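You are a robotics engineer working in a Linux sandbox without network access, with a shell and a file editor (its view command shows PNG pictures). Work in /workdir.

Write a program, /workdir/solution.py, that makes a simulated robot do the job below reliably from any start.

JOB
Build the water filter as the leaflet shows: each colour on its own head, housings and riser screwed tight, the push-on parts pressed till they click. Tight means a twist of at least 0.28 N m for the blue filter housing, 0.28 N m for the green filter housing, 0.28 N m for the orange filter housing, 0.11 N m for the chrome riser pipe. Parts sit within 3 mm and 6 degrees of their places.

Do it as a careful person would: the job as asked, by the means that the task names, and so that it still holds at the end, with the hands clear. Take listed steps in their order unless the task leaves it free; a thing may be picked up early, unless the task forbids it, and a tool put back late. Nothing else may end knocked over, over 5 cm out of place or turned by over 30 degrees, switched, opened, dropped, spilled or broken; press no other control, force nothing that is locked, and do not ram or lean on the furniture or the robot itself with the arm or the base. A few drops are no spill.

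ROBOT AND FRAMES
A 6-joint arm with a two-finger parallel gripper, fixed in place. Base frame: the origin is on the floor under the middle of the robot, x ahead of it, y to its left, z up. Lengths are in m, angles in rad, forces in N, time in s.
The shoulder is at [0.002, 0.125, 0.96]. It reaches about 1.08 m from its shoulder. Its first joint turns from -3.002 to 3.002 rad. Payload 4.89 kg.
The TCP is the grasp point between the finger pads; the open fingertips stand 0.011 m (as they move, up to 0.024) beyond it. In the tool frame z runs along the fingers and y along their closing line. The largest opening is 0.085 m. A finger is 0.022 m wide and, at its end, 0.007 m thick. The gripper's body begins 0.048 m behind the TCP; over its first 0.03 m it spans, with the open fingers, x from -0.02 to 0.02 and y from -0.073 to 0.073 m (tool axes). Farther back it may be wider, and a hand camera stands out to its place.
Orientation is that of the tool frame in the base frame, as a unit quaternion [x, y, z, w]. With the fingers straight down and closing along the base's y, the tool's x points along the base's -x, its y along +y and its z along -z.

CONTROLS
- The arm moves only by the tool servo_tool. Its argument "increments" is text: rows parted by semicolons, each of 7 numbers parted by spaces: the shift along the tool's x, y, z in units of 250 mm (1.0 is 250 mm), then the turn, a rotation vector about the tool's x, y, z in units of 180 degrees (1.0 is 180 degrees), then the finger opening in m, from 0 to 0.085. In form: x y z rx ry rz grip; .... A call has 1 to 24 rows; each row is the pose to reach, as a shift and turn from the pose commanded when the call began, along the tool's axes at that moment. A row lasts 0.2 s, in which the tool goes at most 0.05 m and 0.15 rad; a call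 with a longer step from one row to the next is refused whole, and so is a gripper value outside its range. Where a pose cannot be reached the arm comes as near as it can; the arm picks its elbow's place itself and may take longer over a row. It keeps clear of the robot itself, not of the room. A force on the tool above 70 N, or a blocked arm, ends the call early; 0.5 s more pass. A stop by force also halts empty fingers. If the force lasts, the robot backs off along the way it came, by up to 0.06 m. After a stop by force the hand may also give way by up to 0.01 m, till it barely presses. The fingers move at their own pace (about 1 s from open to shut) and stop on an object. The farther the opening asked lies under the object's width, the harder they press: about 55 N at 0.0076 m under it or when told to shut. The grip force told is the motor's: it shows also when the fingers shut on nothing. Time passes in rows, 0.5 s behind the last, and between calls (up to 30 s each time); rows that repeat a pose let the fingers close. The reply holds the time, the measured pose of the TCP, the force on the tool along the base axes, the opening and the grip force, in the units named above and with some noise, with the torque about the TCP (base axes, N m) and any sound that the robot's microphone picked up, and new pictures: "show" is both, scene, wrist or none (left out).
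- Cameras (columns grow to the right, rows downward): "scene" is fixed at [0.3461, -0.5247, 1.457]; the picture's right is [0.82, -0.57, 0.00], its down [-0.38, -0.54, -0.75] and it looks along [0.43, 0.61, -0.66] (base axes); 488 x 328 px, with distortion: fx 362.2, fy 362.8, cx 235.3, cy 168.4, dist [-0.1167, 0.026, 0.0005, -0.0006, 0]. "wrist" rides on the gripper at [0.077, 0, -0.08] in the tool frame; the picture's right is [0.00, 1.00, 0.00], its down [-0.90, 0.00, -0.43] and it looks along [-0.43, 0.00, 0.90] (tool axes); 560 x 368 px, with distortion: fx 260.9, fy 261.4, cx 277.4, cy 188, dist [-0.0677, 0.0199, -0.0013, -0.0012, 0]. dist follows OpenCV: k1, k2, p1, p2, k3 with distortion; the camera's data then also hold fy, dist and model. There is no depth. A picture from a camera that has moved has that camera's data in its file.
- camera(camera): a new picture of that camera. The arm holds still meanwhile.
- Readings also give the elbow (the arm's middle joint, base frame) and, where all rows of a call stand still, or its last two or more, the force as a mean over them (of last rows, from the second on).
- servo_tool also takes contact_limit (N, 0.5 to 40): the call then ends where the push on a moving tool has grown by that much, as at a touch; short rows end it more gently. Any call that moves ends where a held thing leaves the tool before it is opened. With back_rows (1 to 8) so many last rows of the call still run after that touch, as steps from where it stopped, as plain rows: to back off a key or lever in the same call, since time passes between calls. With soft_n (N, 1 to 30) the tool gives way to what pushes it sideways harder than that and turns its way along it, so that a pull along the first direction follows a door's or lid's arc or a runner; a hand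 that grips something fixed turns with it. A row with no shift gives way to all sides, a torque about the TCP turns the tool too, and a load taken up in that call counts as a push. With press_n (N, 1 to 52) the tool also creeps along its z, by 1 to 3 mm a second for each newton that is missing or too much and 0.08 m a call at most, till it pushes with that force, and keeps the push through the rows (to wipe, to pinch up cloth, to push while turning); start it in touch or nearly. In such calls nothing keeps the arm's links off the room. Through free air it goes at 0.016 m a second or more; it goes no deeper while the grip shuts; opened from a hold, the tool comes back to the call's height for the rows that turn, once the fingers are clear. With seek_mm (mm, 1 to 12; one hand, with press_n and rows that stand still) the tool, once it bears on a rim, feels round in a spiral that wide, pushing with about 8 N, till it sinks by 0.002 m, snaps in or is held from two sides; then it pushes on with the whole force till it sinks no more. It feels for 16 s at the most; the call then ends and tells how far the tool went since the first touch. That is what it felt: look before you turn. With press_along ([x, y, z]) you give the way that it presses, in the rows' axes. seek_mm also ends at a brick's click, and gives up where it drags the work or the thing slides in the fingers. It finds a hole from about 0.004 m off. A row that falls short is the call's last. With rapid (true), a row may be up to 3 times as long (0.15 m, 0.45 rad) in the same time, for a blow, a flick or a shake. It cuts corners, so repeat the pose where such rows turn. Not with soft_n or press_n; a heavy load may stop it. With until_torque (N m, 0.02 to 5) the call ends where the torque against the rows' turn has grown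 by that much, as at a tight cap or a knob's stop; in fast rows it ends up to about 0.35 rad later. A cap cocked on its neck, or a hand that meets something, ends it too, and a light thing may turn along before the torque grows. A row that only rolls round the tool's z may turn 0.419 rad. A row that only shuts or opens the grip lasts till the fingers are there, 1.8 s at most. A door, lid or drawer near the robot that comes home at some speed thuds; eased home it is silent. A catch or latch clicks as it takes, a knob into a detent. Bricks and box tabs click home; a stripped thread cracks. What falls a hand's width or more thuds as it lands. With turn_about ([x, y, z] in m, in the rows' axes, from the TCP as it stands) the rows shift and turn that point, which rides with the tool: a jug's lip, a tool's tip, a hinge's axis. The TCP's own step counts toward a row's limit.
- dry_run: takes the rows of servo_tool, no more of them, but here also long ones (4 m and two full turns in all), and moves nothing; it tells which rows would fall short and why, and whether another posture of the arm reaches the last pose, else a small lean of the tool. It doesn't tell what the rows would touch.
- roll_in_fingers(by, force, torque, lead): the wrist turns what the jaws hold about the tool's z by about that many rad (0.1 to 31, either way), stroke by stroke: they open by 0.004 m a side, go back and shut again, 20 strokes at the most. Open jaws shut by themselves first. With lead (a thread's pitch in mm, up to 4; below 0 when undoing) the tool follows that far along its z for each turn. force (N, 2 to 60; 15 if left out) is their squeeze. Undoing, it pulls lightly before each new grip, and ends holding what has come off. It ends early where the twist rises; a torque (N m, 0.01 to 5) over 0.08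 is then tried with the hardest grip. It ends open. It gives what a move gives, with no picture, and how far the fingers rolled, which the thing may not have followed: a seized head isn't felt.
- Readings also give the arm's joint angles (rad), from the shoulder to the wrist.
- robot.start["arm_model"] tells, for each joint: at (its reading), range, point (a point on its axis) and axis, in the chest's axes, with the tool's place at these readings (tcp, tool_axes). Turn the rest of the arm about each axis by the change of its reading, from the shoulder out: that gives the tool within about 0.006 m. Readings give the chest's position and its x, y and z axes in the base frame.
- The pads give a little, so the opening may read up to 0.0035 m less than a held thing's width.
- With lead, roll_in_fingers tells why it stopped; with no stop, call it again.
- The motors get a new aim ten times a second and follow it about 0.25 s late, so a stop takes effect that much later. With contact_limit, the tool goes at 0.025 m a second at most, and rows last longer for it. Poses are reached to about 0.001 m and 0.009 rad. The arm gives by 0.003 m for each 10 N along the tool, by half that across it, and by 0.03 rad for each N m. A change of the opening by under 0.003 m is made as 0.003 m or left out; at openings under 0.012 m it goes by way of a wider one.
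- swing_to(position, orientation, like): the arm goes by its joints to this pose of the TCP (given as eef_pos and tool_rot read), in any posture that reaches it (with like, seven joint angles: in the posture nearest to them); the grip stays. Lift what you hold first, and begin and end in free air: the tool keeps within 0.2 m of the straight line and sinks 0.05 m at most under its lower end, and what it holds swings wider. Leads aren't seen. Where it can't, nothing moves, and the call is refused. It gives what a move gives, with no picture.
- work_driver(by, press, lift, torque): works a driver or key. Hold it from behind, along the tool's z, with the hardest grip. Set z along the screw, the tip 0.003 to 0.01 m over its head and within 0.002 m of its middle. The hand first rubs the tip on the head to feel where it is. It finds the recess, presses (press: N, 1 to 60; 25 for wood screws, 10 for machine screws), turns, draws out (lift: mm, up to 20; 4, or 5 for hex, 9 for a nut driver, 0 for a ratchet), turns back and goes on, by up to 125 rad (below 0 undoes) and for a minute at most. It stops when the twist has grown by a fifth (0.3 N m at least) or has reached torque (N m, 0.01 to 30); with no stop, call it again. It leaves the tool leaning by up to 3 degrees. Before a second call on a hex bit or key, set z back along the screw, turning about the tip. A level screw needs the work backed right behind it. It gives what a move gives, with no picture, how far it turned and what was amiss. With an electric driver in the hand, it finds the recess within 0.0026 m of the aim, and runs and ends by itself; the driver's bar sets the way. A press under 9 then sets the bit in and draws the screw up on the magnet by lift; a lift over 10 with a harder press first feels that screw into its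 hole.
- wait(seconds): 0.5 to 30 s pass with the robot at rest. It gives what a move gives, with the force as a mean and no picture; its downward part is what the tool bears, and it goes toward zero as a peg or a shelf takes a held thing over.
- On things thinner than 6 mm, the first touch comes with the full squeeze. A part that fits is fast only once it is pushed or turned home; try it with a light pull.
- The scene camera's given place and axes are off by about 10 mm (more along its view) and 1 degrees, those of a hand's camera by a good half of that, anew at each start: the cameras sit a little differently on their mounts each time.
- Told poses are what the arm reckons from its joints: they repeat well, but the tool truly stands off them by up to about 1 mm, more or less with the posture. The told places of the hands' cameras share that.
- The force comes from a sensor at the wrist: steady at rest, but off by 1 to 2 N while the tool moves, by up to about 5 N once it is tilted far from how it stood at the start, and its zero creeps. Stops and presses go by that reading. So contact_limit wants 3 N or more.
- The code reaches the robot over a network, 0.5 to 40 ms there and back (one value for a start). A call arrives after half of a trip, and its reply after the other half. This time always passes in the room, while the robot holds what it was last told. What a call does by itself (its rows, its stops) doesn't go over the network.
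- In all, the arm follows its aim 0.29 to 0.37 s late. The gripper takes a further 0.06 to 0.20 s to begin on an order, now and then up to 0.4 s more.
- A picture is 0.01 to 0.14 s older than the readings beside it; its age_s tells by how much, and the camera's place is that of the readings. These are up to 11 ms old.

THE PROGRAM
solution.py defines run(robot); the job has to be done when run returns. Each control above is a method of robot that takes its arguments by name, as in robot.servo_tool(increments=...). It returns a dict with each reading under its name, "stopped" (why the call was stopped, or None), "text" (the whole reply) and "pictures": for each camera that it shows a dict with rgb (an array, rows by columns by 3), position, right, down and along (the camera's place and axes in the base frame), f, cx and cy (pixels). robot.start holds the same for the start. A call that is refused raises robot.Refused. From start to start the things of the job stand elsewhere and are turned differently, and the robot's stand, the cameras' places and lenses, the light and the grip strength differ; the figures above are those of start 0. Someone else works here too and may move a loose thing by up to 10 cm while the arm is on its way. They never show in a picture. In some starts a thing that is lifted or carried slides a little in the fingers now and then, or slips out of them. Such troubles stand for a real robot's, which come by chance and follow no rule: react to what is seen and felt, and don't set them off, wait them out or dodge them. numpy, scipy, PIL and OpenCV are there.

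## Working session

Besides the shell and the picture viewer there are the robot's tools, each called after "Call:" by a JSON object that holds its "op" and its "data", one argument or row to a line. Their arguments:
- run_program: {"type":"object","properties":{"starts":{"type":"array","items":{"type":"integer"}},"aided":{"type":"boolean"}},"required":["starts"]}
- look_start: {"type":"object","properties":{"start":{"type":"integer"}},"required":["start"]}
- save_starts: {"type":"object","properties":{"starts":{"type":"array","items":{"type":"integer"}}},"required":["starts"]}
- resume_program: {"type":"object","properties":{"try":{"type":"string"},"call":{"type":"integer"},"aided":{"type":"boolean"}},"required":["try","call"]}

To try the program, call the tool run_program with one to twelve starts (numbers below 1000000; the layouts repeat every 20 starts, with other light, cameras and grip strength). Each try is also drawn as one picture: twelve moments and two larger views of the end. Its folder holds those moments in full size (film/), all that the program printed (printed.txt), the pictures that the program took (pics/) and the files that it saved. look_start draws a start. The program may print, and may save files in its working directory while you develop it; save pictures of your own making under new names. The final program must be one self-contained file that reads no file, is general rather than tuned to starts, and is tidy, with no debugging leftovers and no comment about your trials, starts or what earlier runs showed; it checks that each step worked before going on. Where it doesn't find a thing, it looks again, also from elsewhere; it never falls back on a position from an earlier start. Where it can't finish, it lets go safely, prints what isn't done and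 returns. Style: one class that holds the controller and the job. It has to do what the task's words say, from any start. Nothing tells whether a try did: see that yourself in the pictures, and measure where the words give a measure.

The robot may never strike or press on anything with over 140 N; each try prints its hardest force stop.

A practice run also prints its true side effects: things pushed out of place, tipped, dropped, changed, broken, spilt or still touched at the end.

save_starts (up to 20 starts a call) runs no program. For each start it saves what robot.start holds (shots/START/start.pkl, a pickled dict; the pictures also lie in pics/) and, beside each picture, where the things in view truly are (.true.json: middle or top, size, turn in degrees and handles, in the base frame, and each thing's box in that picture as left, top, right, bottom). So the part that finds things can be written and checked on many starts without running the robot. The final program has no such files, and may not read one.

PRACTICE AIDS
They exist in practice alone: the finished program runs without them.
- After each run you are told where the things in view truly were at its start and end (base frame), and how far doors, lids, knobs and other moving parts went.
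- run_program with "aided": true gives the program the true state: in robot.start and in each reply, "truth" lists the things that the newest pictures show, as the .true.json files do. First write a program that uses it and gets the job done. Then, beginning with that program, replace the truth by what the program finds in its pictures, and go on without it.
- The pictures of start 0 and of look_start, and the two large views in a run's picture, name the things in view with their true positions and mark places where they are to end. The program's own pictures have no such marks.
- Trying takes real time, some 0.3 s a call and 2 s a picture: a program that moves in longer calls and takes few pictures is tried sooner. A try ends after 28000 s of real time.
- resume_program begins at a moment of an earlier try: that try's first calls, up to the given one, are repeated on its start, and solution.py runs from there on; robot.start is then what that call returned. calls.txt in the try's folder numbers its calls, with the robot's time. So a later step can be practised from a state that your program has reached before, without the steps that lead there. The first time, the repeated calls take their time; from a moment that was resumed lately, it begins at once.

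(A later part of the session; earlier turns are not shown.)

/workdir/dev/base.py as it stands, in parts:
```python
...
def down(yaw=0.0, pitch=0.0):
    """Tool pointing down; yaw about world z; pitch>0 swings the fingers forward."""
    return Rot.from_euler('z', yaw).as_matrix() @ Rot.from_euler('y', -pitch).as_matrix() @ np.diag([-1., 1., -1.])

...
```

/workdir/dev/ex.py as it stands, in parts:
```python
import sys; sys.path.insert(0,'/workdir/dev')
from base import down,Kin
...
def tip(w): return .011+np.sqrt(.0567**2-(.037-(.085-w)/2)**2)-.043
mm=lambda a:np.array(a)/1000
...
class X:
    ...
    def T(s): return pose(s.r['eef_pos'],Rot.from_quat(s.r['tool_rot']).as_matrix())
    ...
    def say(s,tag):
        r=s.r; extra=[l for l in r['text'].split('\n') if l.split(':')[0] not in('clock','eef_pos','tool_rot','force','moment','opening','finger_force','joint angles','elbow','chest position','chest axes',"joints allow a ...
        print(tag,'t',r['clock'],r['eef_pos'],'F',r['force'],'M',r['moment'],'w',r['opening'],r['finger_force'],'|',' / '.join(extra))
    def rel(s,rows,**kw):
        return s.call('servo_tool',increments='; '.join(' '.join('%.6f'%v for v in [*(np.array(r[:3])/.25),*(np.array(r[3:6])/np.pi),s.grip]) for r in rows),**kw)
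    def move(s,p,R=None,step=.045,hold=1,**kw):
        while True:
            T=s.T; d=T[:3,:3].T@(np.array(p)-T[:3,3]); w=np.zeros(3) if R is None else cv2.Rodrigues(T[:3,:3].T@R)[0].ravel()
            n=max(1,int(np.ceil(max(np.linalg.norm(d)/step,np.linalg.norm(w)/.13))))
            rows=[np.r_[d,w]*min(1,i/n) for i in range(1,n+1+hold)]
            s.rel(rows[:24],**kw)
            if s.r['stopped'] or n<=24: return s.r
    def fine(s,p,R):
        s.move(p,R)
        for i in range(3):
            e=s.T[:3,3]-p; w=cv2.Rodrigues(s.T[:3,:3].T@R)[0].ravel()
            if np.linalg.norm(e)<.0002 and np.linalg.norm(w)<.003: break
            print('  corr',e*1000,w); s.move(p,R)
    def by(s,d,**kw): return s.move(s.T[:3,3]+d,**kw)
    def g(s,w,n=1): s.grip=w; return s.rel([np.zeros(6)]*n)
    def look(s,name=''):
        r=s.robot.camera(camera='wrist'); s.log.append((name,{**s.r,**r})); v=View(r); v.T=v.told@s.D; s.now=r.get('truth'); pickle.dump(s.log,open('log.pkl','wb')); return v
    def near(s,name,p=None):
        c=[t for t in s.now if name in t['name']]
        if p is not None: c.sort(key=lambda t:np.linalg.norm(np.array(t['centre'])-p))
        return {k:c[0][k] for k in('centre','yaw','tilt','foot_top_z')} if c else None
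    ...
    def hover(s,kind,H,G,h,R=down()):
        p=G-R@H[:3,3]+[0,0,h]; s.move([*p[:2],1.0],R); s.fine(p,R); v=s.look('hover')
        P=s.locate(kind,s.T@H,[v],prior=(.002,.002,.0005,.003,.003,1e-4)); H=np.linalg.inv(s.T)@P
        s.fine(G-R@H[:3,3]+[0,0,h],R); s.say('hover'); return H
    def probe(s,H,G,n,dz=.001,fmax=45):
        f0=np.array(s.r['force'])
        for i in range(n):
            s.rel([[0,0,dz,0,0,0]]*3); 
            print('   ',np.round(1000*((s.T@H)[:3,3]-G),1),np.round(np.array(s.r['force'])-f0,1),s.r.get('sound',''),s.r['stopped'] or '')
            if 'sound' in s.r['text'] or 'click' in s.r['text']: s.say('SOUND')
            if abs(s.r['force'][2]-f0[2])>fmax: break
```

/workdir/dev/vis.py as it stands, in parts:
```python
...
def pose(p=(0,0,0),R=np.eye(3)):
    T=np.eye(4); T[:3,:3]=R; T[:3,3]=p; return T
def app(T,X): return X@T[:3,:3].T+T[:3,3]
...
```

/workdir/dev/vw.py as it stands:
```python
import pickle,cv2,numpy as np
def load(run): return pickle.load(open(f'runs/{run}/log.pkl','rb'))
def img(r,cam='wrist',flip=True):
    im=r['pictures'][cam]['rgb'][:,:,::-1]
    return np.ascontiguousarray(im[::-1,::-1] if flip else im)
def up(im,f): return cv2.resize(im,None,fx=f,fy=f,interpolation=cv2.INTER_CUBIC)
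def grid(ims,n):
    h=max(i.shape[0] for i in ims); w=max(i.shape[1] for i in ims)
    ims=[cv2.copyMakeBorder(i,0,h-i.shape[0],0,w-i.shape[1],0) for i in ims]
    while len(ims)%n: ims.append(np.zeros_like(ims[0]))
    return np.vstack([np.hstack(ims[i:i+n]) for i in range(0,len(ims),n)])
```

Call:
{"op": "run_program", "data": {
  "starts": [0],
  "aided": true
}}

```text
start 0: the program ran to its end; ended at 135 s after 104 calls; force stops 0; side effects: none; picture: runs/006_start0/film.png
truly, at the start (base frame, m): water filter base middle [0.799, 0.202, 0.759], turned -94.0 degrees; black sealing ring middle [0.68, -0.034, 0.75], turned -90.0 degrees; black sealing ring middle [0.68, -0.11, 0.75], turned -90.0 degrees; black sealing ring middle [0.68, -0.186, 0.75], turned -90.0 degrees; sediment cartridge middle [0.674, 0.459, 0.754], turned 100.0 degrees; blue filter housing middle [0.787, 0.557, 0.793], turned -87.0 degrees; red vent cap middle [0.685, 0.062, 0.737], turned -149.0 degrees; carbon cartridge middle [0.679, 0.627, 0.775], turned -87.0 degrees; green filter housing middle [0.791, 0.478, 0.793], turned -87.0 degrees; red vent cap middle [0.752, -0.082, 0.744], turned -90.0 degrees; mineral cartridge middle [0.683, 0.551, 0.775], turned -87.0 degrees; orange filter housing middle [0.782, 0.636, 0.793], turned -87.0 degrees; red vent cap middle [0.827, -0.218, 0.744], turned 8.0 degrees; chrome riser pipe middle [0.84, -0.04, 0.801], turned -90.0 degrees; chrome swivel spout middle [0.816, -0.11, 0.772], turned -90.0 degrees; grey inlet elbow middle [0.749, -0.129, 0.745], turned -98.0 degrees
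truly, at the end (base frame, m): water filter base middle [0.799, 0.202, 0.759], turned -94.0 degrees; black sealing ring middle [0.68, -0.034, 0.75], turned -90.0 degrees; black sealing ring middle [0.68, -0.11, 0.75], turned -90.0 degrees; black sealing ring middle [0.68, -0.186, 0.75], turned -90.0 degrees; sediment cartridge middle [0.674, 0.459, 0.754], turned 100.0 degrees; blue filter housing middle [0.787, 0.557, 0.793], turned -87.0 degrees; red vent cap middle [0.685, 0.062, 0.737], turned -149.0 degrees; carbon cartridge middle [0.679, 0.627, 0.775], turned -87.0 degrees; green filter housing middle [0.791, 0.478, 0.793], turned -87.0 degrees; red vent cap middle [0.752, -0.082, 0.744], turned -90.0 degrees; mineral cartridge middle [0.683, 0.551, 0.775], turned -87.0 degrees; orange filter housing middle [0.782, 0.636, 0.793], turned -87.0 degrees; red vent cap middle [0.827, -0.218, 0.744], turned 8.0 degrees; chrome riser pipe middle [0.84, -0.04, 0.801], turned -90.0 degrees; chrome swivel spout middle [0.816, -0.11, 0.772], turned -90.0 degrees; grey inlet elbow middle [0.749, -0.129, 0.745], turned -98.0 degrees
0.1 -0.4] [-1.6  1.4 19.8]  
    [ 1.1  0.1 -0.4] [-2.2  1.3 21.6]  
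    [ 1.   0.  -0.4] [-2.6  1.8 23.5]  
    [ 1.1  0.1 -0.4] [-3.1  1.2 26.1]  
    [ 1.1  0.2 -0.4] [-3.7  1.1 28.1]  
    [ 1.1  0.2 -0.4] [-4.5  1.1 29.8]  
    [ 1.1  0.2 -0.4] [-5.2  1.2 32. ]  
open t 75.0 [0.7577, 0.172, 0.7952] F [1.0, 0.4, -0.4] M [-0.06, 0.13, 0.01] w 0.0405 0.0 | mean force: [0.88, 0.48, -0.17]
None
fit ring [ 0.2389 -0.0692  0.8665 -0.0001 -0.0014  0.    ] 0.41 0.63
  corr [ 0.7611 -0.8308  0.6344] [-0.002  0.002  0.002]
  corr [-0.2389  0.0692 -0.4656] [-0.002  0.002  0.002]
  corr [-0.2389 -0.0308  0.6344] [ 0.004 -0.006  0.002]
down t 88.6 [0.682, -0.1097, 0.7652] F [0.6, -0.1, -0.1] M [0.01, 0.08, 0.01] w 0.0663 0.1 | 
grip t 90.3 [0.682, -0.1097, 0.7654] F [0.5, -0.2, 0.0] M [0.03, 0.07, 0.01] w 0.0543 21.2 | mean force: [0.57, -0.18, 0.22]
lift t 93.2 [0.6818, -0.1096, 0.9996] F [0.5, -0.4, -0.7] M [0.04, 0.05, -0.01] w 0.0495 0.1 | 
  corr [0.1632 0.0399 0.2659] [-0.002  0.002  0.002]
  corr [0.2632 0.0399 0.4659] [ 0.004 -0.006 -0.006]
  corr [-0.0368  0.4399 -0.6341] [-0.002  0.002  0.002]
fit ring [ 2.3662 -0.7483  0.0355 -0.142   0.0079 -0.    ] 0.70 0.24
  corr [0.128  0.3868 0.4952] [-0.002  0.002  0.002]
  corr [-0.172  -0.4132 -0.4048] [ 0.004 -0.006 -0.006]
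  corr [-0.272  -0.2132 -0.3048] [-0.002  0.002  0.002]
hover t 105.5 [0.8153, 0.2121, 0.8014] F [0.5, 0.1, -0.4] M [-0.01, 0.05, 0.0] w 0.0495 0.1 | 
{'centre': [0.68, -0.034, 0.75], 'yaw': -90.0, 'tilt': 0, 'foot_top_z': [0.748, 0.752]}
    [ 0.3  0.6 21.8] [0.  0.  0.1]  
    [ 0.3  0.8 20.6] [0.1 0.1 0.5]  
    [-0.   0.8 19.7] [0.  0.1 0.7]  
    [ 0.2  0.8 18.7] [-0.3  0.   0.2]  
    [ 0.3  0.9 17.6] [0.1 0.1 0.3]  
    [ 0.3  1.  16.5] [0.  0.1 0.4]  
    [ 0.4  0.5 15.6] [ 0.5 -0.3  1.2]  
    [ 0.2  0.2 14.8] [ 0.5 -0.5  0.9]  
    [ 0.1  0.6 13.4] [-0.1  0.   0.8]  
    [ 0.2  0.5 12.3] [-0.2  0.3  0.6]  
    [ 0.2  0.6 11.4] [-0.1  0.3  0.5]  
    [ 0.1  0.6 10.2] [ 0.  -0.5  0.5]  
    [0.4 0.6 9.4] [-0.3 -0.3  0.4]  
    [0.4 0.5 8.3] [-0.3 -0.2  0.6]  
    [0.4 0.5 7.4] [-0.2 -0.2  0.6]  
    [0.4 0.4 6.3] [-0.4 -0.2  0.7]  
    [0.2 0.6 5.2] [-0.5  0.1  0.5]  
    [0.3 0.4 4.3] [-0.5 -0.2  0.8]  
    [0.3 0.3 4.2] [-0.5 -0.2  3.2]  
    [0.2 0.3 4.2] [-1.1 -0.2  5.3]  
open t 133.2 [0.8152, 0.2118, 0.7829] F [0.1, 0.2, 0.1] M [-0.02, 0.01, 0.0] w 0.0663 0.1 | mean force: [0.1, 0.06, 0.37]
{'centre': [0.68, -0.034, 0.75], 'yaw': -90.0, 'tilt': 0, 'foot_top_z': [0.748, 0.752]}
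```

```bash
cd /workdir; d=$(ls -d runs/* | tail -1); cat $d/printed.txt | cut -c1-260; cat > dev/sheet.py <<'E'
import sys,glob; sys.path.insert(0,'/workdir/dev')
from vw import *
run=sys.argv[1].split('/')[-1]; L=load(run)
a=int(sys.argv[2]) if len(sys.argv)>2 else 0; b=int(sys.argv[3]) if len(sys.argv)>3 else 999
ims=[]
for i,(n,r) in list(enumerate(L))[a:b]:
    im=up(img(r)[20:300,130:430],1.5); cv2.putText(im,f'{i} {n}',(5,410),0,.6,(0,255,255),1); ims.append(im)
cv2.imwrite('/workdir/v/a.png',grid(ims,4))
E
python3 dev/sheet.py $d
```

```text
fit knob [-0.2948 -0.1208 -0.0595 -0.0001 -0.0003 -0.    ] 0.37 0.60
  corr [ 0.1948 -0.6792 -0.3262] [0. 0. 0.]
  corr [-0.2052  0.6208  0.1738] [0. 0. 0.]
  corr [-0.2052  0.6208  0.1738] [0. 0. 0.]
down t 13.4 [0.8699, -0.1797, 0.7695] F [0.2, 0.1, 0.0] M [-0.01, 0.02, 0.01] w 0.0408 0.0 | 
grip t 15.3 [0.8699, -0.1798, 0.7697] F [0.2, 0.0, 0.3] M [0.01, 0.01, 0.01] w 0.0237 54.7 | mean force: [0.23, 0.06, 0.1]
lift t 18.9 [0.8694, -0.1792, 1.0006] F [0.2, -0.1, -0.4] M [0.01, 0.01, -0.01] w 0.0237 54.5 | 
  corr [ 1.1014 -0.585  -0.461 ] [-0.002  0.002  0.   ]
  corr [0.2014 0.015  0.639 ] [-0.002  0.     0.   ]
  corr [ 0.3014 -0.085  -0.461 ] [-0.002  0.002  0.   ]
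fit knob [ 0.354   0.6102  0.3429 -0.1606 -0.2435  0.    ] 0.36 0.67
  corr [-0.2445 -0.0748  0.3819] [0.006 0.    0.   ]
  corr [-0.2445  0.1252 -0.6181] [0.006 0.    0.   ]
  corr [-0.0445  0.3252  0.2819] [-0.008  0.002  0.   ]
hover t 31.3 [0.7572, 0.1718, 0.8111] F [0.4, -0.2, 0.3] M [0.02, 0.05, 0.02] w 0.0237 55.1 | 
    [ 0.3 -0.1 14.8] [-0.2 -0.1  0.2]  
    [ 0.2 -0.3 13.5] [-0.4  0.1  0. ]  
    [-0.  -0.3 12.6] [-0.7  0.2 -0.1]  
    [ 0.1 -0.5 11.6] [-0.3 -0.1 -0.2]  
    [ 0.3 -0.4 10.4] [-0.1  0.2 -0.1]  
    [ 0.2 -0.4  9.5] [-0.3 -0.2 -0.1]  
    [-0.1 -0.4  8.2] [-0.3  0.  -0.3]  
    [ 0.1 -0.4  7.6] [-0.3 -0.1 -0.2]  
    [ 0.4 -0.2  6.4] [ 0.3  0.1 -0.4]  
    [ 0.4 -0.2  6.4] [ 0.2  0.  -0.4]  
    [ 0.4 -0.6  4.9] [-0.1  0.1 -0.4]  
    [ 0.3 -0.4  3.9] [-0.6  0.2 -0.6]  
    [ 0.4 -0.3  2.5] [ 0.6  0.9 -0.2]  
    [ 0.6 -0.3  1.9] [ 0.7  0.9 -0.4]  
    [ 0.4 -0.3  1. ] [ 0.4  0.7 -0.8]  
    [ 0.4 -0.3  0.9] [1.8 2.6 0.8]  
    [ 0.4 -0.2  0.9] [1.7 0.6 3.1]  
    [ 0.5 -0.3  0.9] [1.1 2.4 5.2]  
    [ 0.5 -0.2  0.8] [0.7 0.3 7.3]  
    [ 0.7 -0.3  0.8] [0.3 2.2 9.4]  
    [ 0.9 -0.3  0.8] [-0.1  0.3 11.3]  
    [ 0.9 -0.3  0.7] [ 0.3  1.3 13.2]  
    [ 0.9 -0.4  0.7] [-0.1  1.5 14.9]  
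    [ 1.  -0.3  0.7] [-0.5  1.5 17. ]  
    [ 1.   0.1 -0.4] [-1.1  2.6 17.6]  
    [ 1.1  0.1 -0.4] [-1.6  1.4 19.8]  
    [ 1.1  0.1 -0.4] [-2.2  1.3 21.6]  
    [ 1.   0.  -0.4] [-2.6  1.8 23.5]  
    [ 1.1  0.1 -0.4] [-3.1  1.2 26.1]  
    [ 1.1  0.2 -0.4] [-3.7  1.1 28.1]  
    [ 1.1  0.2 -0.4] [-4.5  1.1 29.8]  
    [ 1.1  0.2 -0.4] [-5.2  1.2 32. ]  
open t 75.0 [0.7577, 0.172, 0.7952] F [1.0, 0.4, -0.4] M [-0.06, 0.13, 0.01] w 0.0405 0.0 | mean force: [0.88, 0.48, -0.17]
None
fit ring [ 0.2389 -0.0692  0.8665 -0.0001 -0.0014  0.    ] 0.41 0.63
  corr [ 0.7611 -0.8308  0.6344] [-0.002  0.002  0.002]
  corr [-0.2389  0.0692 -0.4656] [-0.002  0.002  0.002]
  corr [-0.2389 -0.0308  0.6344] [ 0.004 -0.006  0.002]
down t 88.6 [0.682, -0.1097, 0.7652] F [0.6, -0.1, -0.1] M [0.01, 0.08, 0.01] w 0.0663 0.1 | 
grip t 90.3 [0.682, -0.1097, 0.7654] F [0.5, -0.2, 0.0] M [0.03, 0.07, 0.01] w 0.0543 21.2 | mean force: [0.57, -0.18, 0.22]
lift t 93.2 [0.6818, -0.1096, 0.9996] F [0.5, -0.4, -0.7] M [0.04, 0.05, -0.01] w 0.0495 0.1 | 
  corr [0.1632 0.0399 0.2659] [-0.002  0.002  0.002]
  corr [0.2632 0.0399 0.4659] [ 0.004 -0.006 -0.006]
  corr [-0.0368  0.4399 -0.6341] [-0.002  0.002  0.002]
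fit ring [ 2.3662 -0.7483  0.0355 -0.142   0.0079 -0.    ] 0.70 0.24
  corr [0.128  0.3868 0.4952] [-0.002  0.002  0.002]
  corr [-0.172  -0.4132 -0.4048] [ 0.004 -0.006 -0.006]
  corr [-0.272  -0.2132 -0.3048] [-0.002  0.002  0.002]
hover t 105.5 [0.8153, 0.2121, 0.8014] F [0.5, 0.1, -0.4] M [-0.01, 0.05, 0.0] w 0.0495 0.1 | 
{'centre': [0.68, -0.034, 0.75], 'yaw': -90.0, 'tilt': 0, 'foot_top_z': [0.748, 0.752]}
    [ 0.3  0.6 21.8] [0.  0.  0.1]  
    [ 0.3  0.8 20.6] [0.1 0.1 0.5]  
    [-0.   0.8 19.7] [0.  0.1 0.7]  
    [ 0.2  0.8 18.7] [-0.3  0.   0.2]  
    [ 0.3  0.9 17.6] [0.1 0.1 0.3]  
    [ 0.3  1.  16.5] [0.  0.1 0.4]  
    [ 0.4  0.5 15.6] [ 0.5 -0.3  1.2]  
    [ 0.2  0.2 14.8] [ 0.5 -0.5  0.9]  
    [ 0.1  0.6 13.4] [-0.1  0.   0.8]  
    [ 0.2  0.5 12.3] [-0.2  0.3  0.6]  
    [ 0.2  0.6 11.4] [-0.1  0.3  0.5]  
    [ 0.1  0.6 10.2] [ 0.  -0.5  0.5]  
    [0.4 0.6 9.4] [-0.3 -0.3  0.4]  
    [0.4 0.5 8.3] [-0.3 -0.2  0.6]  
    [0.4 0.5 7.4] [-0.2 -0.2  0.6]  
    [0.4 0.4 6.3] [-0.4 -0.2  0.7]  
    [0.2 0.6 5.2] [-0.5  0.1  0.5]  
    [0.3 0.4 4.3] [-0.5 -0.2  0.8]  
    [0.3 0.3 4.2] [-0.5 -0.2  3.2]  
    [0.2 0.3 4.2] [-1.1 -0.2  5.3]  
open t 133.2 [0.8152, 0.2118, 0.7829] F [0.1, 0.2, 0.1] M [-0.02, 0.01, 0.0] w 0.0663 0.1 | mean force: [0.1, 0.06, 0.37]
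{'centre': [0.68, -0.034, 0.75], 'yaw': -90.0, 'tilt': 0, 'foot_top_z': [0.748, 0.752]}
```

View /workdir/v/a.png

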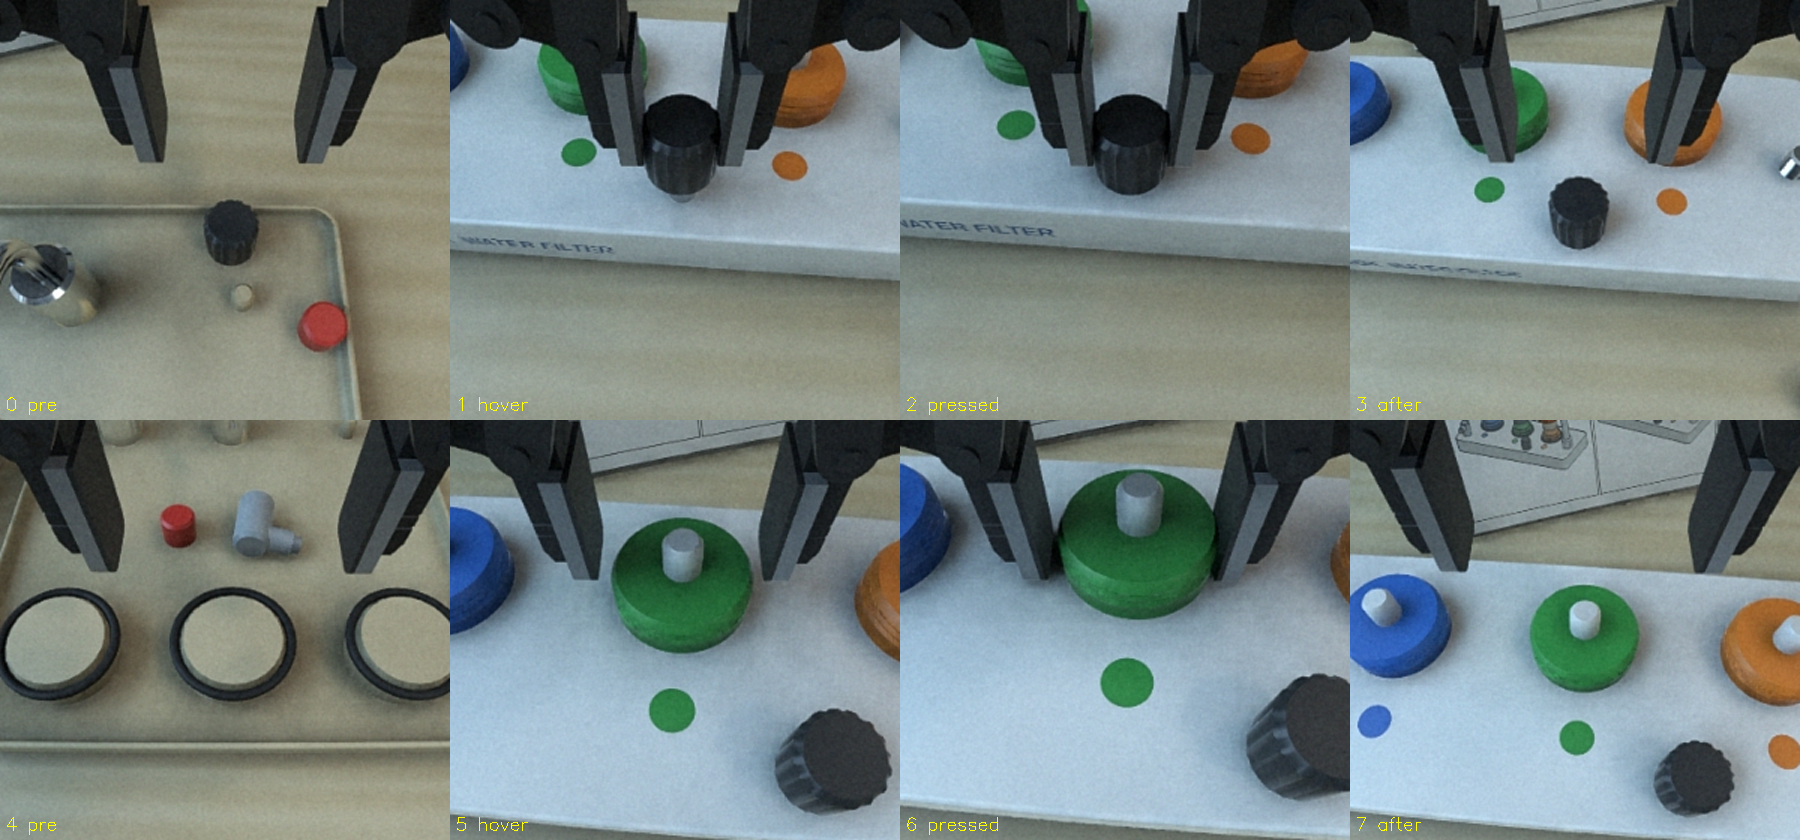

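```bash
cd /workdir; python3 - <<'E'
import re
s=open('dev/ex.py').read()
s=s.replace("""            if 'sound' in s.r['text'] or 'click' in s.r['text']: s.say('SOUND')""","""            if len(s.r['text'].split('\\n'))>13: s.say('EXTRA')""")
s=s.replace("""        for i in range(3):
            e=s.T[:3,3]-p; w=cv2.Rodrigues(s.T[:3,:3].T@R)[0].ravel()
            if np.linalg.norm(e)<.0002 and np.linalg.norm(w)<.003: break
            print('  corr',e*1000,w); s.move(p,R)""","""        for i in range(3):
            e=s.T[:3,3]-p; w=cv2.Rodrigues(s.T[:3,:3].T@R)[0].ravel()
            if np.linalg.norm(e)<.0004 and np.linalg.norm(w)<.005: break
            s.rel([np.r_[-0.6*s.T[:3,:3].T@e,0.6*w]]*2)""")
open('dev/ex.py','w').write(s)
E
cat > solution.py <<'E'
import sys; sys.path.insert(0,'/workdir/dev')
from ex import *
def run(robot):
    x=X(robot,0)
    x.move([.62,-.11,.95]); x.move([.635,-.11,.80],down(0,.75)); x.look('side'); x.move([.63,-.11,.85],down())
    p=[.6812,-.110]
    for zt,sq in ((.7485,.050),(.747,.047)):
        x.grip=.066; x.move([*p,.80]); x.fine(np.r_[p,zt+tip(.054)],down()); x.say('down'); x.g(sq,3); x.say('grip'); x.look('grip')
        for i in range(4): x.by([0,0,.002]); x.say('up')
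        x.by([0,0,.02]); x.look('up'); print(x.near('ring',[*p,.76]))
        p=[.6812,-.034]
        if x.near('ring',[.68,-.11,.77])['centre'][2]>.76: break
    x.move([*x.T[:2,3],.92]); x.look('high')
    G=app(x.B,mm([-9,16,0])); H=pose([0,0,tip(.054)+0.0005],down())
    H=x.hover('ring',H,G,.022); print(x.near('ring',G))
    x.probe(H,G,26,fmax=12); x.look('pressed'); x.g(.066); x.say('open'); x.by([0,0,.06]); x.look('after'); print(x.near('ring',G))
E
```

```text
(no output)
```

Call:
{"op": "run_program", "data": {
  "starts": [0],
  "aided": true
}}

```text
start 0: the program ran to its end; ended at 82 s after 69 calls; force stops 0; side effects: none; picture: runs/007_start0/film.png
truly, at the start (base frame, m): water filter base middle [0.799, 0.202, 0.759], turned -94.0 degrees; black sealing ring middle [0.68, -0.034, 0.75], turned -90.0 degrees; black sealing ring middle [0.68, -0.11, 0.75], turned -90.0 degrees; black sealing ring middle [0.68, -0.186, 0.75], turned -90.0 degrees; sediment cartridge middle [0.674, 0.459, 0.754], turned 100.0 degrees; blue filter housing middle [0.787, 0.557, 0.793], turned -87.0 degrees; red vent cap middle [0.685, 0.062, 0.737], turned -149.0 degrees; carbon cartridge middle [0.679, 0.627, 0.775], turned -87.0 degrees; green filter housing middle [0.791, 0.478, 0.793], turned -87.0 degrees; red vent cap middle [0.752, -0.082, 0.744], turned -90.0 degrees; mineral cartridge middle [0.683, 0.551, 0.775], turned -87.0 degrees; orange filter housing middle [0.782, 0.636, 0.793], turned -87.0 degrees; red vent cap middle [0.827, -0.218, 0.744], turned 8.0 degrees; chrome riser pipe middle [0.84, -0.04, 0.801], turned -90.0 degrees; chrome swivel spout middle [0.816, -0.11, 0.772], turned -90.0 degrees; grey inlet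 elbow middle [0.749, -0.129, 0.745], turned -98.0 degrees
truly, at the end (base frame, m): water filter base middle [0.799, 0.202, 0.759], turned -94.0 degrees; black sealing ring middle [0.68, -0.034, 0.75], turned -90.0 degrees; black sealing ring middle [0.68, -0.111, 0.75], turned -90.0 degrees; black sealing ring middle [0.68, -0.186, 0.75], turned -90.0 degrees; sediment cartridge middle [0.674, 0.459, 0.754], turned 100.0 degrees; blue filter housing middle [0.787, 0.557, 0.793], turned -87.0 degrees; red vent cap middle [0.685, 0.062, 0.737], turned -149.0 degrees; carbon cartridge middle [0.679, 0.627, 0.775], turned -87.0 degrees; green filter housing middle [0.791, 0.478, 0.793], turned -87.0 degrees; red vent cap middle [0.752, -0.082, 0.744], turned -90.0 degrees; mineral cartridge middle [0.683, 0.551, 0.775], turned -87.0 degrees; orange filter housing middle [0.782, 0.636, 0.793], turned -87.0 degrees; red vent cap middle [0.827, -0.218, 0.744], turned 7.0 degrees; chrome riser pipe middle [0.84, -0.04, 0.801], turned -90.0 degrees; chrome swivel spout middle [0.816, -0.11, 0.772], turned -90.0 degrees; grey inlet elbow middle [0.749, -0.129, 0.745], turned -98.0 degrees
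 0.7752] F [0.4, 0.6, 0.1] M [0.01, 0.04, 0.01] w 0.0495 0.2 | 
up t 19.1 [0.6818, -0.1101, 0.7772] F [0.1, -0.1, -0.3] M [0.01, 0.01, 0.0] w 0.0495 0.0 | 
{'centre': [0.68, -0.111, 0.751], 'yaw': -90.0, 'tilt': 3, 'foot_top_z': [0.747, 0.754]}
down t 22.8 [0.6815, -0.034, 0.7677] F [0.4, 0.2, 0.0] M [-0.03, 0.04, 0.01] w 0.0663 0.0 | 
grip t 24.7 [0.6815, -0.034, 0.768] F [0.3, 0.2, 0.1] M [-0.03, 0.01, 0.01] w 0.0543 41.9 | mean force: [0.32, 0.27, 0.13]
up t 25.8 [0.6815, -0.0339, 0.7691] F [0.2, -0.1, -0.4] M [0.01, 0.01, 0.01] w 0.0543 41.7 | 
up t 26.8 [0.6815, -0.0342, 0.7712] F [0.5, 0.5, 0.2] M [-0.04, 0.1, -0.01] w 0.0456 0.1 | stopped in row 2: the held thing left the tool; the commanded pose is now the measured one
up t 27.9 [0.6813, -0.034, 0.7734] F [0.7, 0.3, -0.4] M [-0.06, 0.1, 0.01] w 0.0456 1.4 | 
up t 29.0 [0.6814, -0.0339, 0.7754] F [0.9, 0.0, -0.9] M [0.0, 0.1, 0.0] w 0.0459 1.1 | 
{'centre': [0.68, -0.034, 0.75], 'yaw': -90.0, 'tilt': 0, 'foot_top_z': [0.748, 0.752]}
fit ring [ 0.8349 -2.142  -0.0013  0.0545 -0.0393  0.    ] 0.70 0.22
hover t 44.4 [0.8158, 0.2128, 0.805] F [0.5, 0.0, -0.1] M [0.0, 0.06, 0.0] w 0.0483 0.0 | 
{'centre': [0.68, -0.034, 0.75], 'yaw': -90.0, 'tilt': 0, 'foot_top_z': [0.748, 0.752]}
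    [-0.1  0.2 20.8] [-0.4 -0.2 -0.1]  
    [ 0.1  0.5 19.6] [-0.4  0.4  0.6]  
    [ 0.   0.4 18.6] [0.  0.2 0.6]  
    [-0.2  0.5 17.5] [ 0.5 -0.4  0.2]  
    [ 0.   0.2 16.5] [ 0.2 -0.5  0.2]  
    [-0.2  0.3 15.3] [ 0.  -0.2  0.3]  
    [ 0.   0.6 14.6] [ 0.2 -0.2  0.1]  
    [-0.2  0.5 13.5] [ 0.5 -0.2  0.4]  
    [-0.2  0.3 13.2] [ 0.8 -0.8  2.2]  
    [-0.1  0.3 12.9] [ 0.5 -0.9  2.5]  
    [ 0.1 -0.1 12.4] [ 0.2 -1.4  3.8]  
    [ 0.2 -0.3 12.2] [-1.1 -2.3  4.7]  
    [ 0.2 -0.9  9.7] [ 0.5 -3.9  2.6]  
    [ 0.4 -0.9  8.5] [ 0.4 -4.2  2.7]  
    [ 0.3 -1.1  7.3] [ 0.5 -4.1  2.4]  
    [ 0.4 -1.   6.5] [ 0.4 -3.8  2.4]  
    [ 0.4 -1.   6.3] [ 0.3 -3.8  2.7]  
    [ 0.3 -1.1  4.4] [ 0.  -3.7  2.6]  
    [ 0.4 -0.8  3.2] [-0.5 -3.9  2.7]  
    [ 0.4 -0.8  2.8] [-0.1 -3.8  2.9]  
    [ 0.2 -1.1  1.2] [-0.1 -3.8  2.4]  
    [ 0.  -0.9  0.4] [-0.1 -3.5  2.7]  
    [ 0.1 -1.9  0.4] [-0.4 -6.5  4. ]  
    [ 0.1 -1.9  0.4] [-2.5 -6.2  5.6]  
    [ 0.1 -1.9  0.4] [-3.1 -6.4  7.6]  
    [ 0.1 -1.9  0.3] [-3.2 -6.3  9.5]  
open t 81.0 [0.8158, 0.2103, 0.7836] F [0.3, 0.0, 0.1] M [0.01, 0.02, 0.01] w 0.066 0.1 | mean force: [0.43, -0.25, 0.09]
{'centre': [0.68, -0.034, 0.75], 'yaw': -90.0, 'tilt': 0, 'foot_top_z': [0.748, 0.752]}
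```

```bash
cd /workdir; d=$(ls -d runs/* | tail -1); head -22 $d/printed.txt | cut -c1-200; python3 dev/sheet.py $d
```

```text
down t 13.0 [0.6816, -0.1102, 0.7688] F [-0.2, 0.6, -0.1] M [-0.08, -0.04, 0.01] w 0.0663 0.0 | 
grip t 14.7 [0.6816, -0.1102, 0.7689] F [-0.2, 0.4, 0.2] M [-0.06, -0.03, 0.01] w 0.0543 21.3 | mean force: [-0.17, 0.48, 0.07]
up t 15.9 [0.6818, -0.1103, 0.7709] F [0.1, 0.6, -0.4] M [-0.08, 0.0, 0.0] w 0.0543 21.0 | 
up t 16.9 [0.6817, -0.1102, 0.773] F [0.1, 0.6, -0.6] M [-0.09, 0.01, 0.0] w 0.0501 0.2 | stopped in row 2: the held thing left the tool; the commanded pose is now the measured one
up t 18.0 [0.6819, -0.11, 0.7752] F [0.4, 0.6, 0.1] M [0.01, 0.04, 0.01] w 0.0495 0.2 | 
up t 19.1 [0.6818, -0.1101, 0.7772] F [0.1, -0.1, -0.3] M [0.01, 0.01, 0.0] w 0.0495 0.0 | 
{'centre': [0.68, -0.111, 0.751], 'yaw': -90.0, 'tilt': 3, 'foot_top_z': [0.747, 0.754]}
down t 22.8 [0.6815, -0.034, 0.7677] F [0.4, 0.2, 0.0] M [-0.03, 0.04, 0.01] w 0.0663 0.0 | 
grip t 24.7 [0.6815, -0.034, 0.768] F [0.3, 0.2, 0.1] M [-0.03, 0.01, 0.01] w 0.0543 41.9 | mean force: [0.32, 0.27, 0.13]
up t 25.8 [0.6815, -0.0339, 0.7691] F [0.2, -0.1, -0.4] M [0.01, 0.01, 0.01] w 0.0543 41.7 | 
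up t 26.8 [0.6815, -0.0342, 0.7712] F [0.5, 0.5, 0.2] M [-0.04, 0.1, -0.01] w 0.0456 0.1 | stopped in row 2: the held thing left the tool; the commanded pose is now the measured one
up t 27.9 [0.6813, -0.034, 0.7734] F [0.7, 0.3, -0.4] M [-0.06, 0.1, 0.01] w 0.0456 1.4 | 
up t 29.0 [0.6814, -0.0339, 0.7754] F [0.9, 0.0, -0.9] M [0.0, 0.1, 0.0] w 0.0459 1.1 | 
{'centre': [0.68, -0.034, 0.75], 'yaw': -90.0, 'tilt': 0, 'foot_top_z': [0.748, 0.752]}
fit ring [ 0.8349 -2.142  -0.0013  0.0545 -0.0393  0.    ] 0.70 0.22
hover t 44.4 [0.8158, 0.2128, 0.805] F [0.5, 0.0, -0.1] M [0.0, 0.06, 0.0] w 0.0483 0.0 | 
{'centre': [0.68, -0.034, 0.75], 'yaw': -90.0, 'tilt': 0, 'foot_top_z': [0.748, 0.752]}
    [-0.1  0.2 20.8] [-0.4 -0.2 -0.1]  
    [ 0.1  0.5 19.6] [-0.4  0.4  0.6]  
    [ 0.   0.4 18.6] [0.  0.2 0.6]  
    [-0.2  0.5 17.5] [ 0.5 -0.4  0.2]  
    [ 0.   0.2 16.5] [ 0.2 -0.5  0.2]  
```

View /workdir/v/a.png

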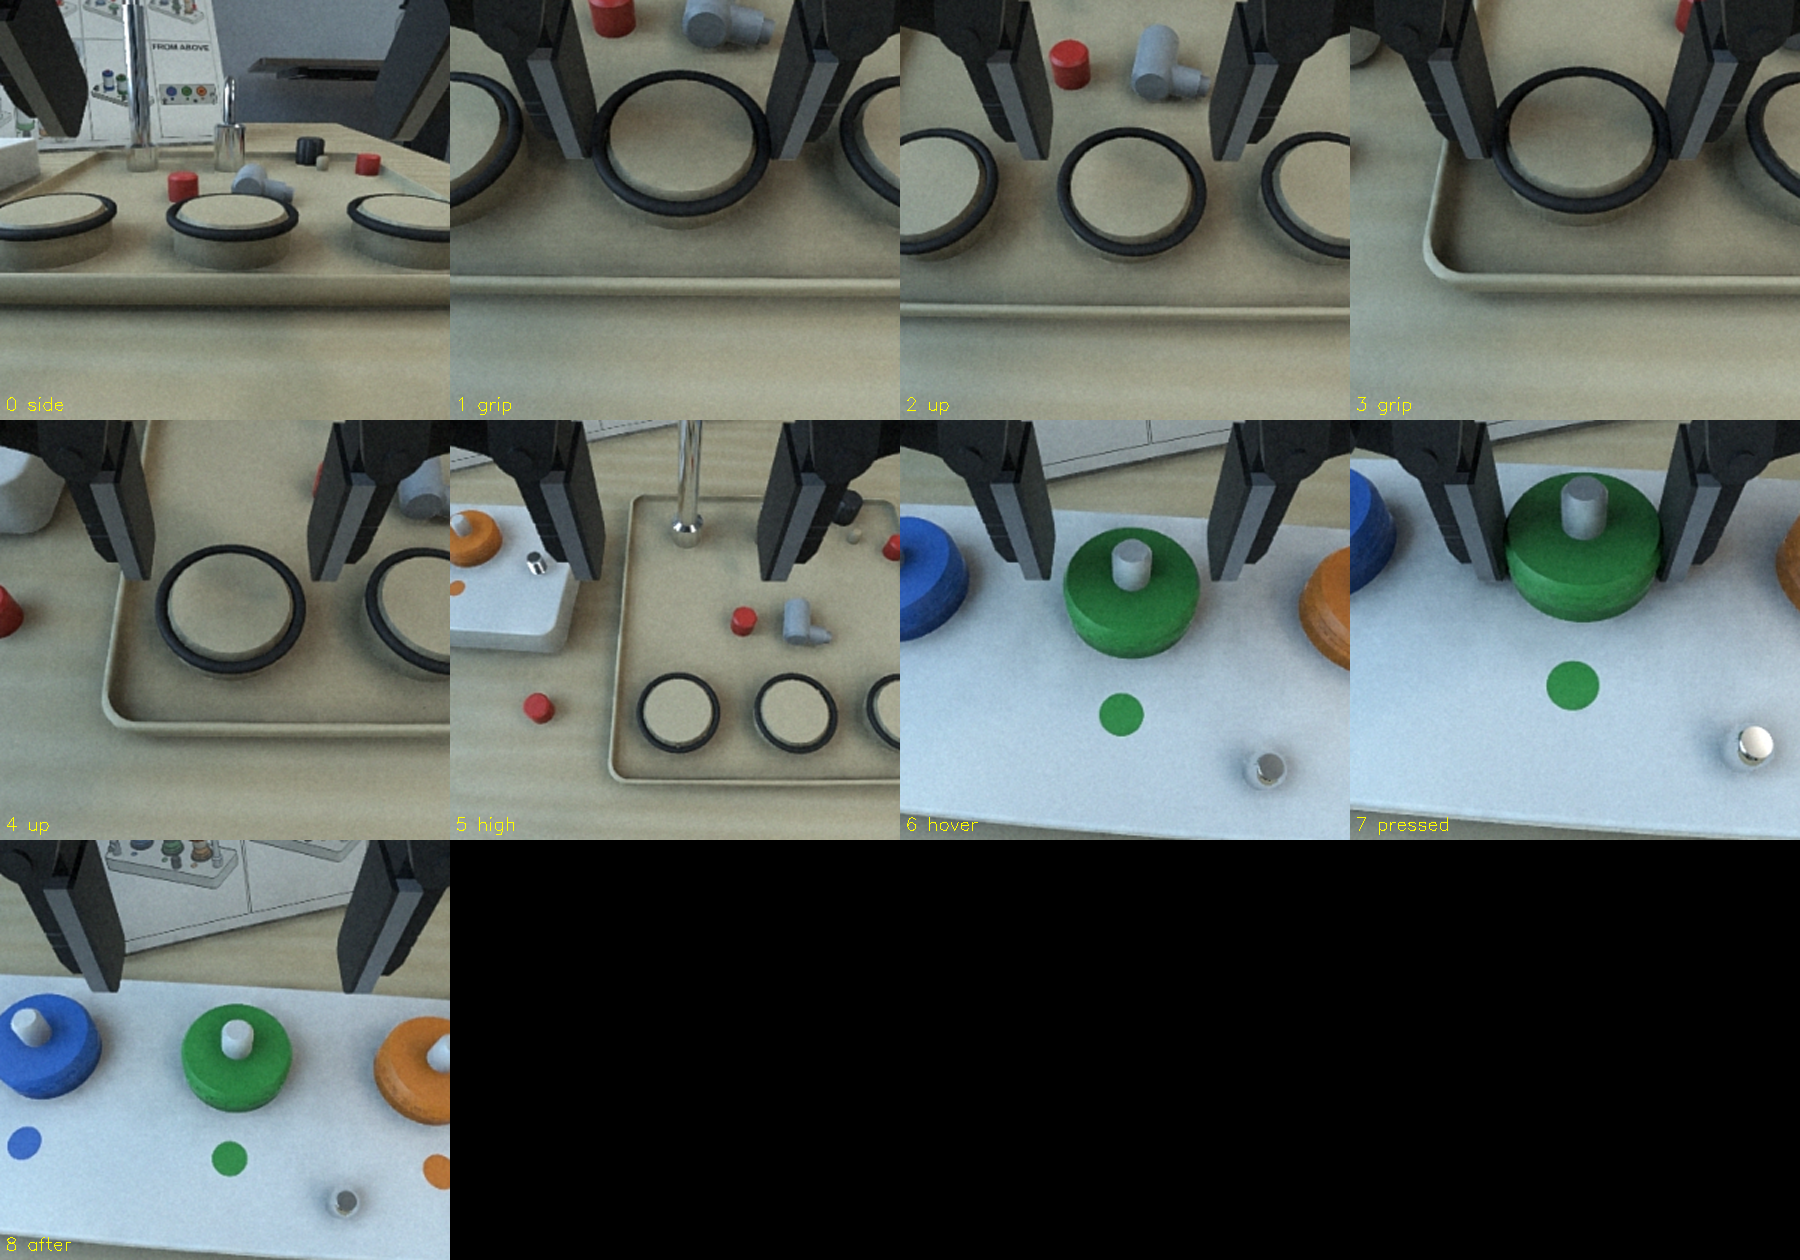

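```bash
cd /workdir; cat >> dev/ex.py <<'E'
import builtins
def print(*a):
    with open('out.txt','a') as f: builtins.print(*a,file=f)
E
cat > solution.py <<'E'
import sys; sys.path.insert(0,'/workdir/dev')
from ex import *
def run(robot):
    x=X(robot,1)
    x.move([.575,-.11,.95],down())
    for y,zt,sq in ((-.083,.741,.053),(-.159,.741,.050),(-.235,.741,.040)):
        p=np.array([.5745+(-.083-y)*.013,y+.001])
        x.grip=.066; x.move([*p,.82]); x.fine(np.r_[p,zt+tip(.054)],down()); x.say('down'); x.g(sq,3); x.say('grip')
        for i in range(7):
            x.rel([[0,0,-.001*(1+(i>3)*3),0,0,0]]); x.say('up'); x.look('up'); print('     ',x.near('ring',[*p,.76]))
        x.move([*p,.82])
E
```

```text
(no output)
```

Call:
{"op": "run_program", "data": {
  "starts": [1],
  "aided": true
}}

```text
start 1: the program ran to its end; ended at 42 s after 59 calls; force stops 1, the hardest at 70 N; side effects: none; picture: runs/008_start1/film.png
truly, at the start (base frame, m): water filter base middle [0.68, 0.15, 0.759], turned -90.0 degrees; black sealing ring middle [0.575, -0.083, 0.75], turned -89.0 degrees; black sealing ring middle [0.576, -0.159, 0.75], turned -89.0 degrees; black sealing ring middle [0.577, -0.235, 0.75], turned -89.0 degrees; sediment cartridge middle [0.576, 0.272, 0.747], turned -121.0 degrees; blue filter housing middle [0.692, 0.489, 0.793], turned -81.0 degrees; red vent cap middle [0.569, 0.028, 0.737], turned -151.0 degrees; carbon cartridge middle [0.577, 0.548, 0.775], turned -81.0 degrees; green filter housing middle [0.704, 0.411, 0.793], turned -81.0 degrees; red vent cap middle [0.648, -0.13, 0.744], turned -89.0 degrees; mineral cartridge middle [0.589, 0.473, 0.775], turned -81.0 degrees; orange filter housing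 middle [0.68, 0.567, 0.793], turned -81.0 degrees; red vent cap middle [0.648, -0.182, 0.744], turned -89.0 degrees; chrome riser pipe middle [0.735, -0.087, 0.801], turned -89.0 degrees; chrome swivel spout middle [0.679, -0.107, 0.745], turned 126.0 degrees; grey inlet elbow middle [0.768, -0.235, 0.745], turned -44.0 degrees
truly, at the end (base frame, m): water filter base middle [0.68, 0.15, 0.759], turned -90.0 degrees; black sealing ring middle [0.573, -0.085, 0.751], turned -88.0 degrees; black sealing ring middle [0.574, -0.16, 0.751], turned -88.0 degrees; black sealing ring middle [0.587, -0.254, 0.752], turned 113.0 degrees; sediment cartridge middle [0.576, 0.272, 0.747], turned -121.0 degrees; blue filter housing middle [0.692, 0.489, 0.793], turned -81.0 degrees; red vent cap middle [0.569, 0.028, 0.737], turned -151.0 degrees; carbon cartridge middle [0.577, 0.548, 0.775], turned -81.0 degrees; green filter housing middle [0.704, 0.411, 0.793], turned -81.0 degrees; red vent cap middle [0.646, -0.126, 0.744], turned -90.0 degrees; mineral cartridge middle [0.589, 0.473, 0.775], turned -81.0 degrees; orange filter housing middle [0.68, 0.567, 0.793], turned -81.0 degrees; red vent cap middle [0.648, -0.178, 0.744], turned -86.0 degrees; chrome riser pipe middle [0.707, -0.023, 0.765], turned -127.0 degrees; chrome swivel spout middle [0.676, -0.106, 0.746], turned 125.0 degrees; grey inlet elbow middle [0.763, -0.23, 0.745], turned -40.0 degrees
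```

```bash
cd /workdir; d=$(ls -d runs/* | tail -1); cat $d/out.txt | paste - - | sed 's/M \[[^]]*\]//g; s/.centre.: //g;s/.foot_top_z.*//' | cut -c1-230; python3 dev/sheet.py $d 12 20
```

```text
down t 8.1 [0.5746, -0.0829, 0.7623] F [0.0, -0.2, 0.1]  w 0.0665 0.1 | 	grip t 9.7 [0.5747, -0.0829, 0.7623] F [-0.2, -0.2, 0.0]  w 0.0544 3.2 | mean force: [-0.13, -0.24, -0.02]
up t 10.6 [0.5746, -0.0829, 0.7623] F [-0.1, -0.3, -0.1]  w 0.0544 3.1 | 	      {[0.575, -0.083, 0.751], 'yaw': -89.0, 'tilt': 0, 
up t 11.5 [0.5744, -0.0828, 0.7639] F [-0.1, -0.4, -0.3]  w 0.0544 2.9 | 	      {[0.575, -0.083, 0.752], 'yaw': -89.0, 'tilt': 0, 
up t 12.3 [0.5744, -0.0828, 0.7651] F [0.1, -0.4, -0.1]  w 0.0541 1.9 | 	      {[0.575, -0.083, 0.752], 'yaw': -89.0, 'tilt': 0, 
up t 13.2 [0.5743, -0.0828, 0.7661] F [-0.1, -0.5, -0.3]  w 0.0541 1.9 | 	      {[0.575, -0.083, 0.752], 'yaw': -89.0, 'tilt': 0, 
up t 14.1 [0.5746, -0.0829, 0.7702] F [-0.2, -0.2, -0.3]  w 0.0541 1.9 | 	      {[0.575, -0.083, 0.753], 'yaw': -89.0, 'tilt': 0, 
up t 14.9 [0.5743, -0.0828, 0.7744] F [0.0, -0.6, -0.7]  w 0.0532 0.0 | 	      {[0.575, -0.083, 0.75], 'yaw': -89.0, 'tilt': 0, 
up t 15.8 [0.5743, -0.0827, 0.7782] F [0.1, -0.2, -0.4]  w 0.0532 0.1 | 	      {[0.575, -0.083, 0.75], 'yaw': -89.0, 'tilt': 0, 
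down t 19.4 [0.5757, -0.1579, 0.7612] F [0.3, -0.1, 0.2]  w 0.0665 0.1 | 	grip t 21.7 [0.5757, -0.1582, 0.7616] F [-0.2, -0.2, 0.3]  w 0.0541 17.9 | mean force: [-0.04, -0.43, 0.29]
up t 22.5 [0.5757, -0.1582, 0.7616] F [-0.1, -0.5, 0.3]  w 0.0541 17.4 | 	      {[0.576, -0.158, 0.751], 'yaw': -89.0, 'tilt': 0, 
up t 23.4 [0.5759, -0.1582, 0.7633] F [0.0, -0.1, -0.1]  w 0.0541 17.7 | 	      {[0.576, -0.158, 0.752], 'yaw': -89.0, 'tilt': 0, 
up t 24.3 [0.5757, -0.158, 0.7642] F [0.2, 0.0, -0.2]  w 0.0536 13.4 | 	      {[0.576, -0.158, 0.753], 'yaw': -89.0, 'tilt': 0, 
up t 25.1 [0.576, -0.1582, 0.7653] F [-0.4, 0.0, -0.6]  w 0.0524 8.7 | 	      {[0.576, -0.158, 0.754], 'yaw': -89.0, 'tilt': 2, 
up t 26.0 [0.5758, -0.1583, 0.7696] F [0.1, -0.1, -0.3]  w 0.0503 3.0 | stopped in row 1: the held thing left the tool; the commanded pose is now the measured one	      {[0.576, -0.158, 0.753], 'yaw': -89.0, 'tilt': 2, 
up t 26.9 [0.5758, -0.1581, 0.7735] F [0.1, -0.6, -0.1]  w 0.0496 0.6 | 	      {[0.576, -0.158, 0.752], 'yaw': -88.0, 'tilt': 5, 
up t 27.8 [0.5759, -0.1585, 0.7772] F [0.2, -0.2, -0.2]  w 0.0496 0.1 | 	      {[0.576, -0.157, 0.751], 'yaw': -89.0, 'tilt': 5, 
down t 32.4 [0.5762, -0.2342, 0.7614] F [-0.4, -0.4, 0.3]  w 0.0665 0.1 | 	grip t 34.2 [0.5762, -0.2342, 0.7616] F [-0.1, -0.1, 1.0]  w 0.0541 45.6 | mean force: [-0.23, -0.15, 0.82]
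up t 35.1 [0.576, -0.2341, 0.7626] F [-0.2, -0.5, 0.2]  w 0.0541 45.8 | 	      {[0.577, -0.234, 0.752], 'yaw': -89.0, 'tilt': 1, 
up t 36.0 [0.5762, -0.234, 0.7636] F [-0.3, -0.2, -0.2]  w 0.0541 45.9 | 	      {[0.577, -0.234, 0.753], 'yaw': -89.0, 'tilt': 1, 
up t 37.4 [0.5759, -0.2338, 0.7658] F [-0.6, 0.8, 0.1]  w 0.0488 36.1 | stops so far: 1, the hardest at 70 N / stopped in row 1: the force on the tool passed its limit at 70 N (the readings are from after the stop); the commanded 
up t 38.2 [0.5762, -0.2343, 0.7658] F [-0.6, -0.8, 0.9]  w 0.0488 44.7 | stops so far: 1, the hardest at 70 N	      {[0.58, -0.223, 0.772], 'yaw': -103.0, 'tilt': 56, 
up t 39.1 [0.5759, -0.2338, 0.7692] F [0.4, 0.3, -4.4]  w 0.0488 44.5 | stops so far: 1, the hardest at 70 N	      {[0.58, -0.223, 0.775], 'yaw': -104.0, 'tilt': 56, 
up t 40.0 [0.5762, -0.2342, 0.7743] F [0.5, 0.2, -3.8]  w 0.0488 44.7 | stops so far: 1, the hardest at 70 N	      {[0.581, -0.223, 0.78], 'yaw': -105.0, 'tilt': 56, 
up t 40.9 [0.5764, -0.2344, 0.779] F [-0.1, -0.1, -4.3]  w 0.0488 45.6 | stops so far: 1, the hardest at 70 N	      {[0.584, -0.228, 0.786], 'yaw': -123.0, 'tilt': 71, 
```

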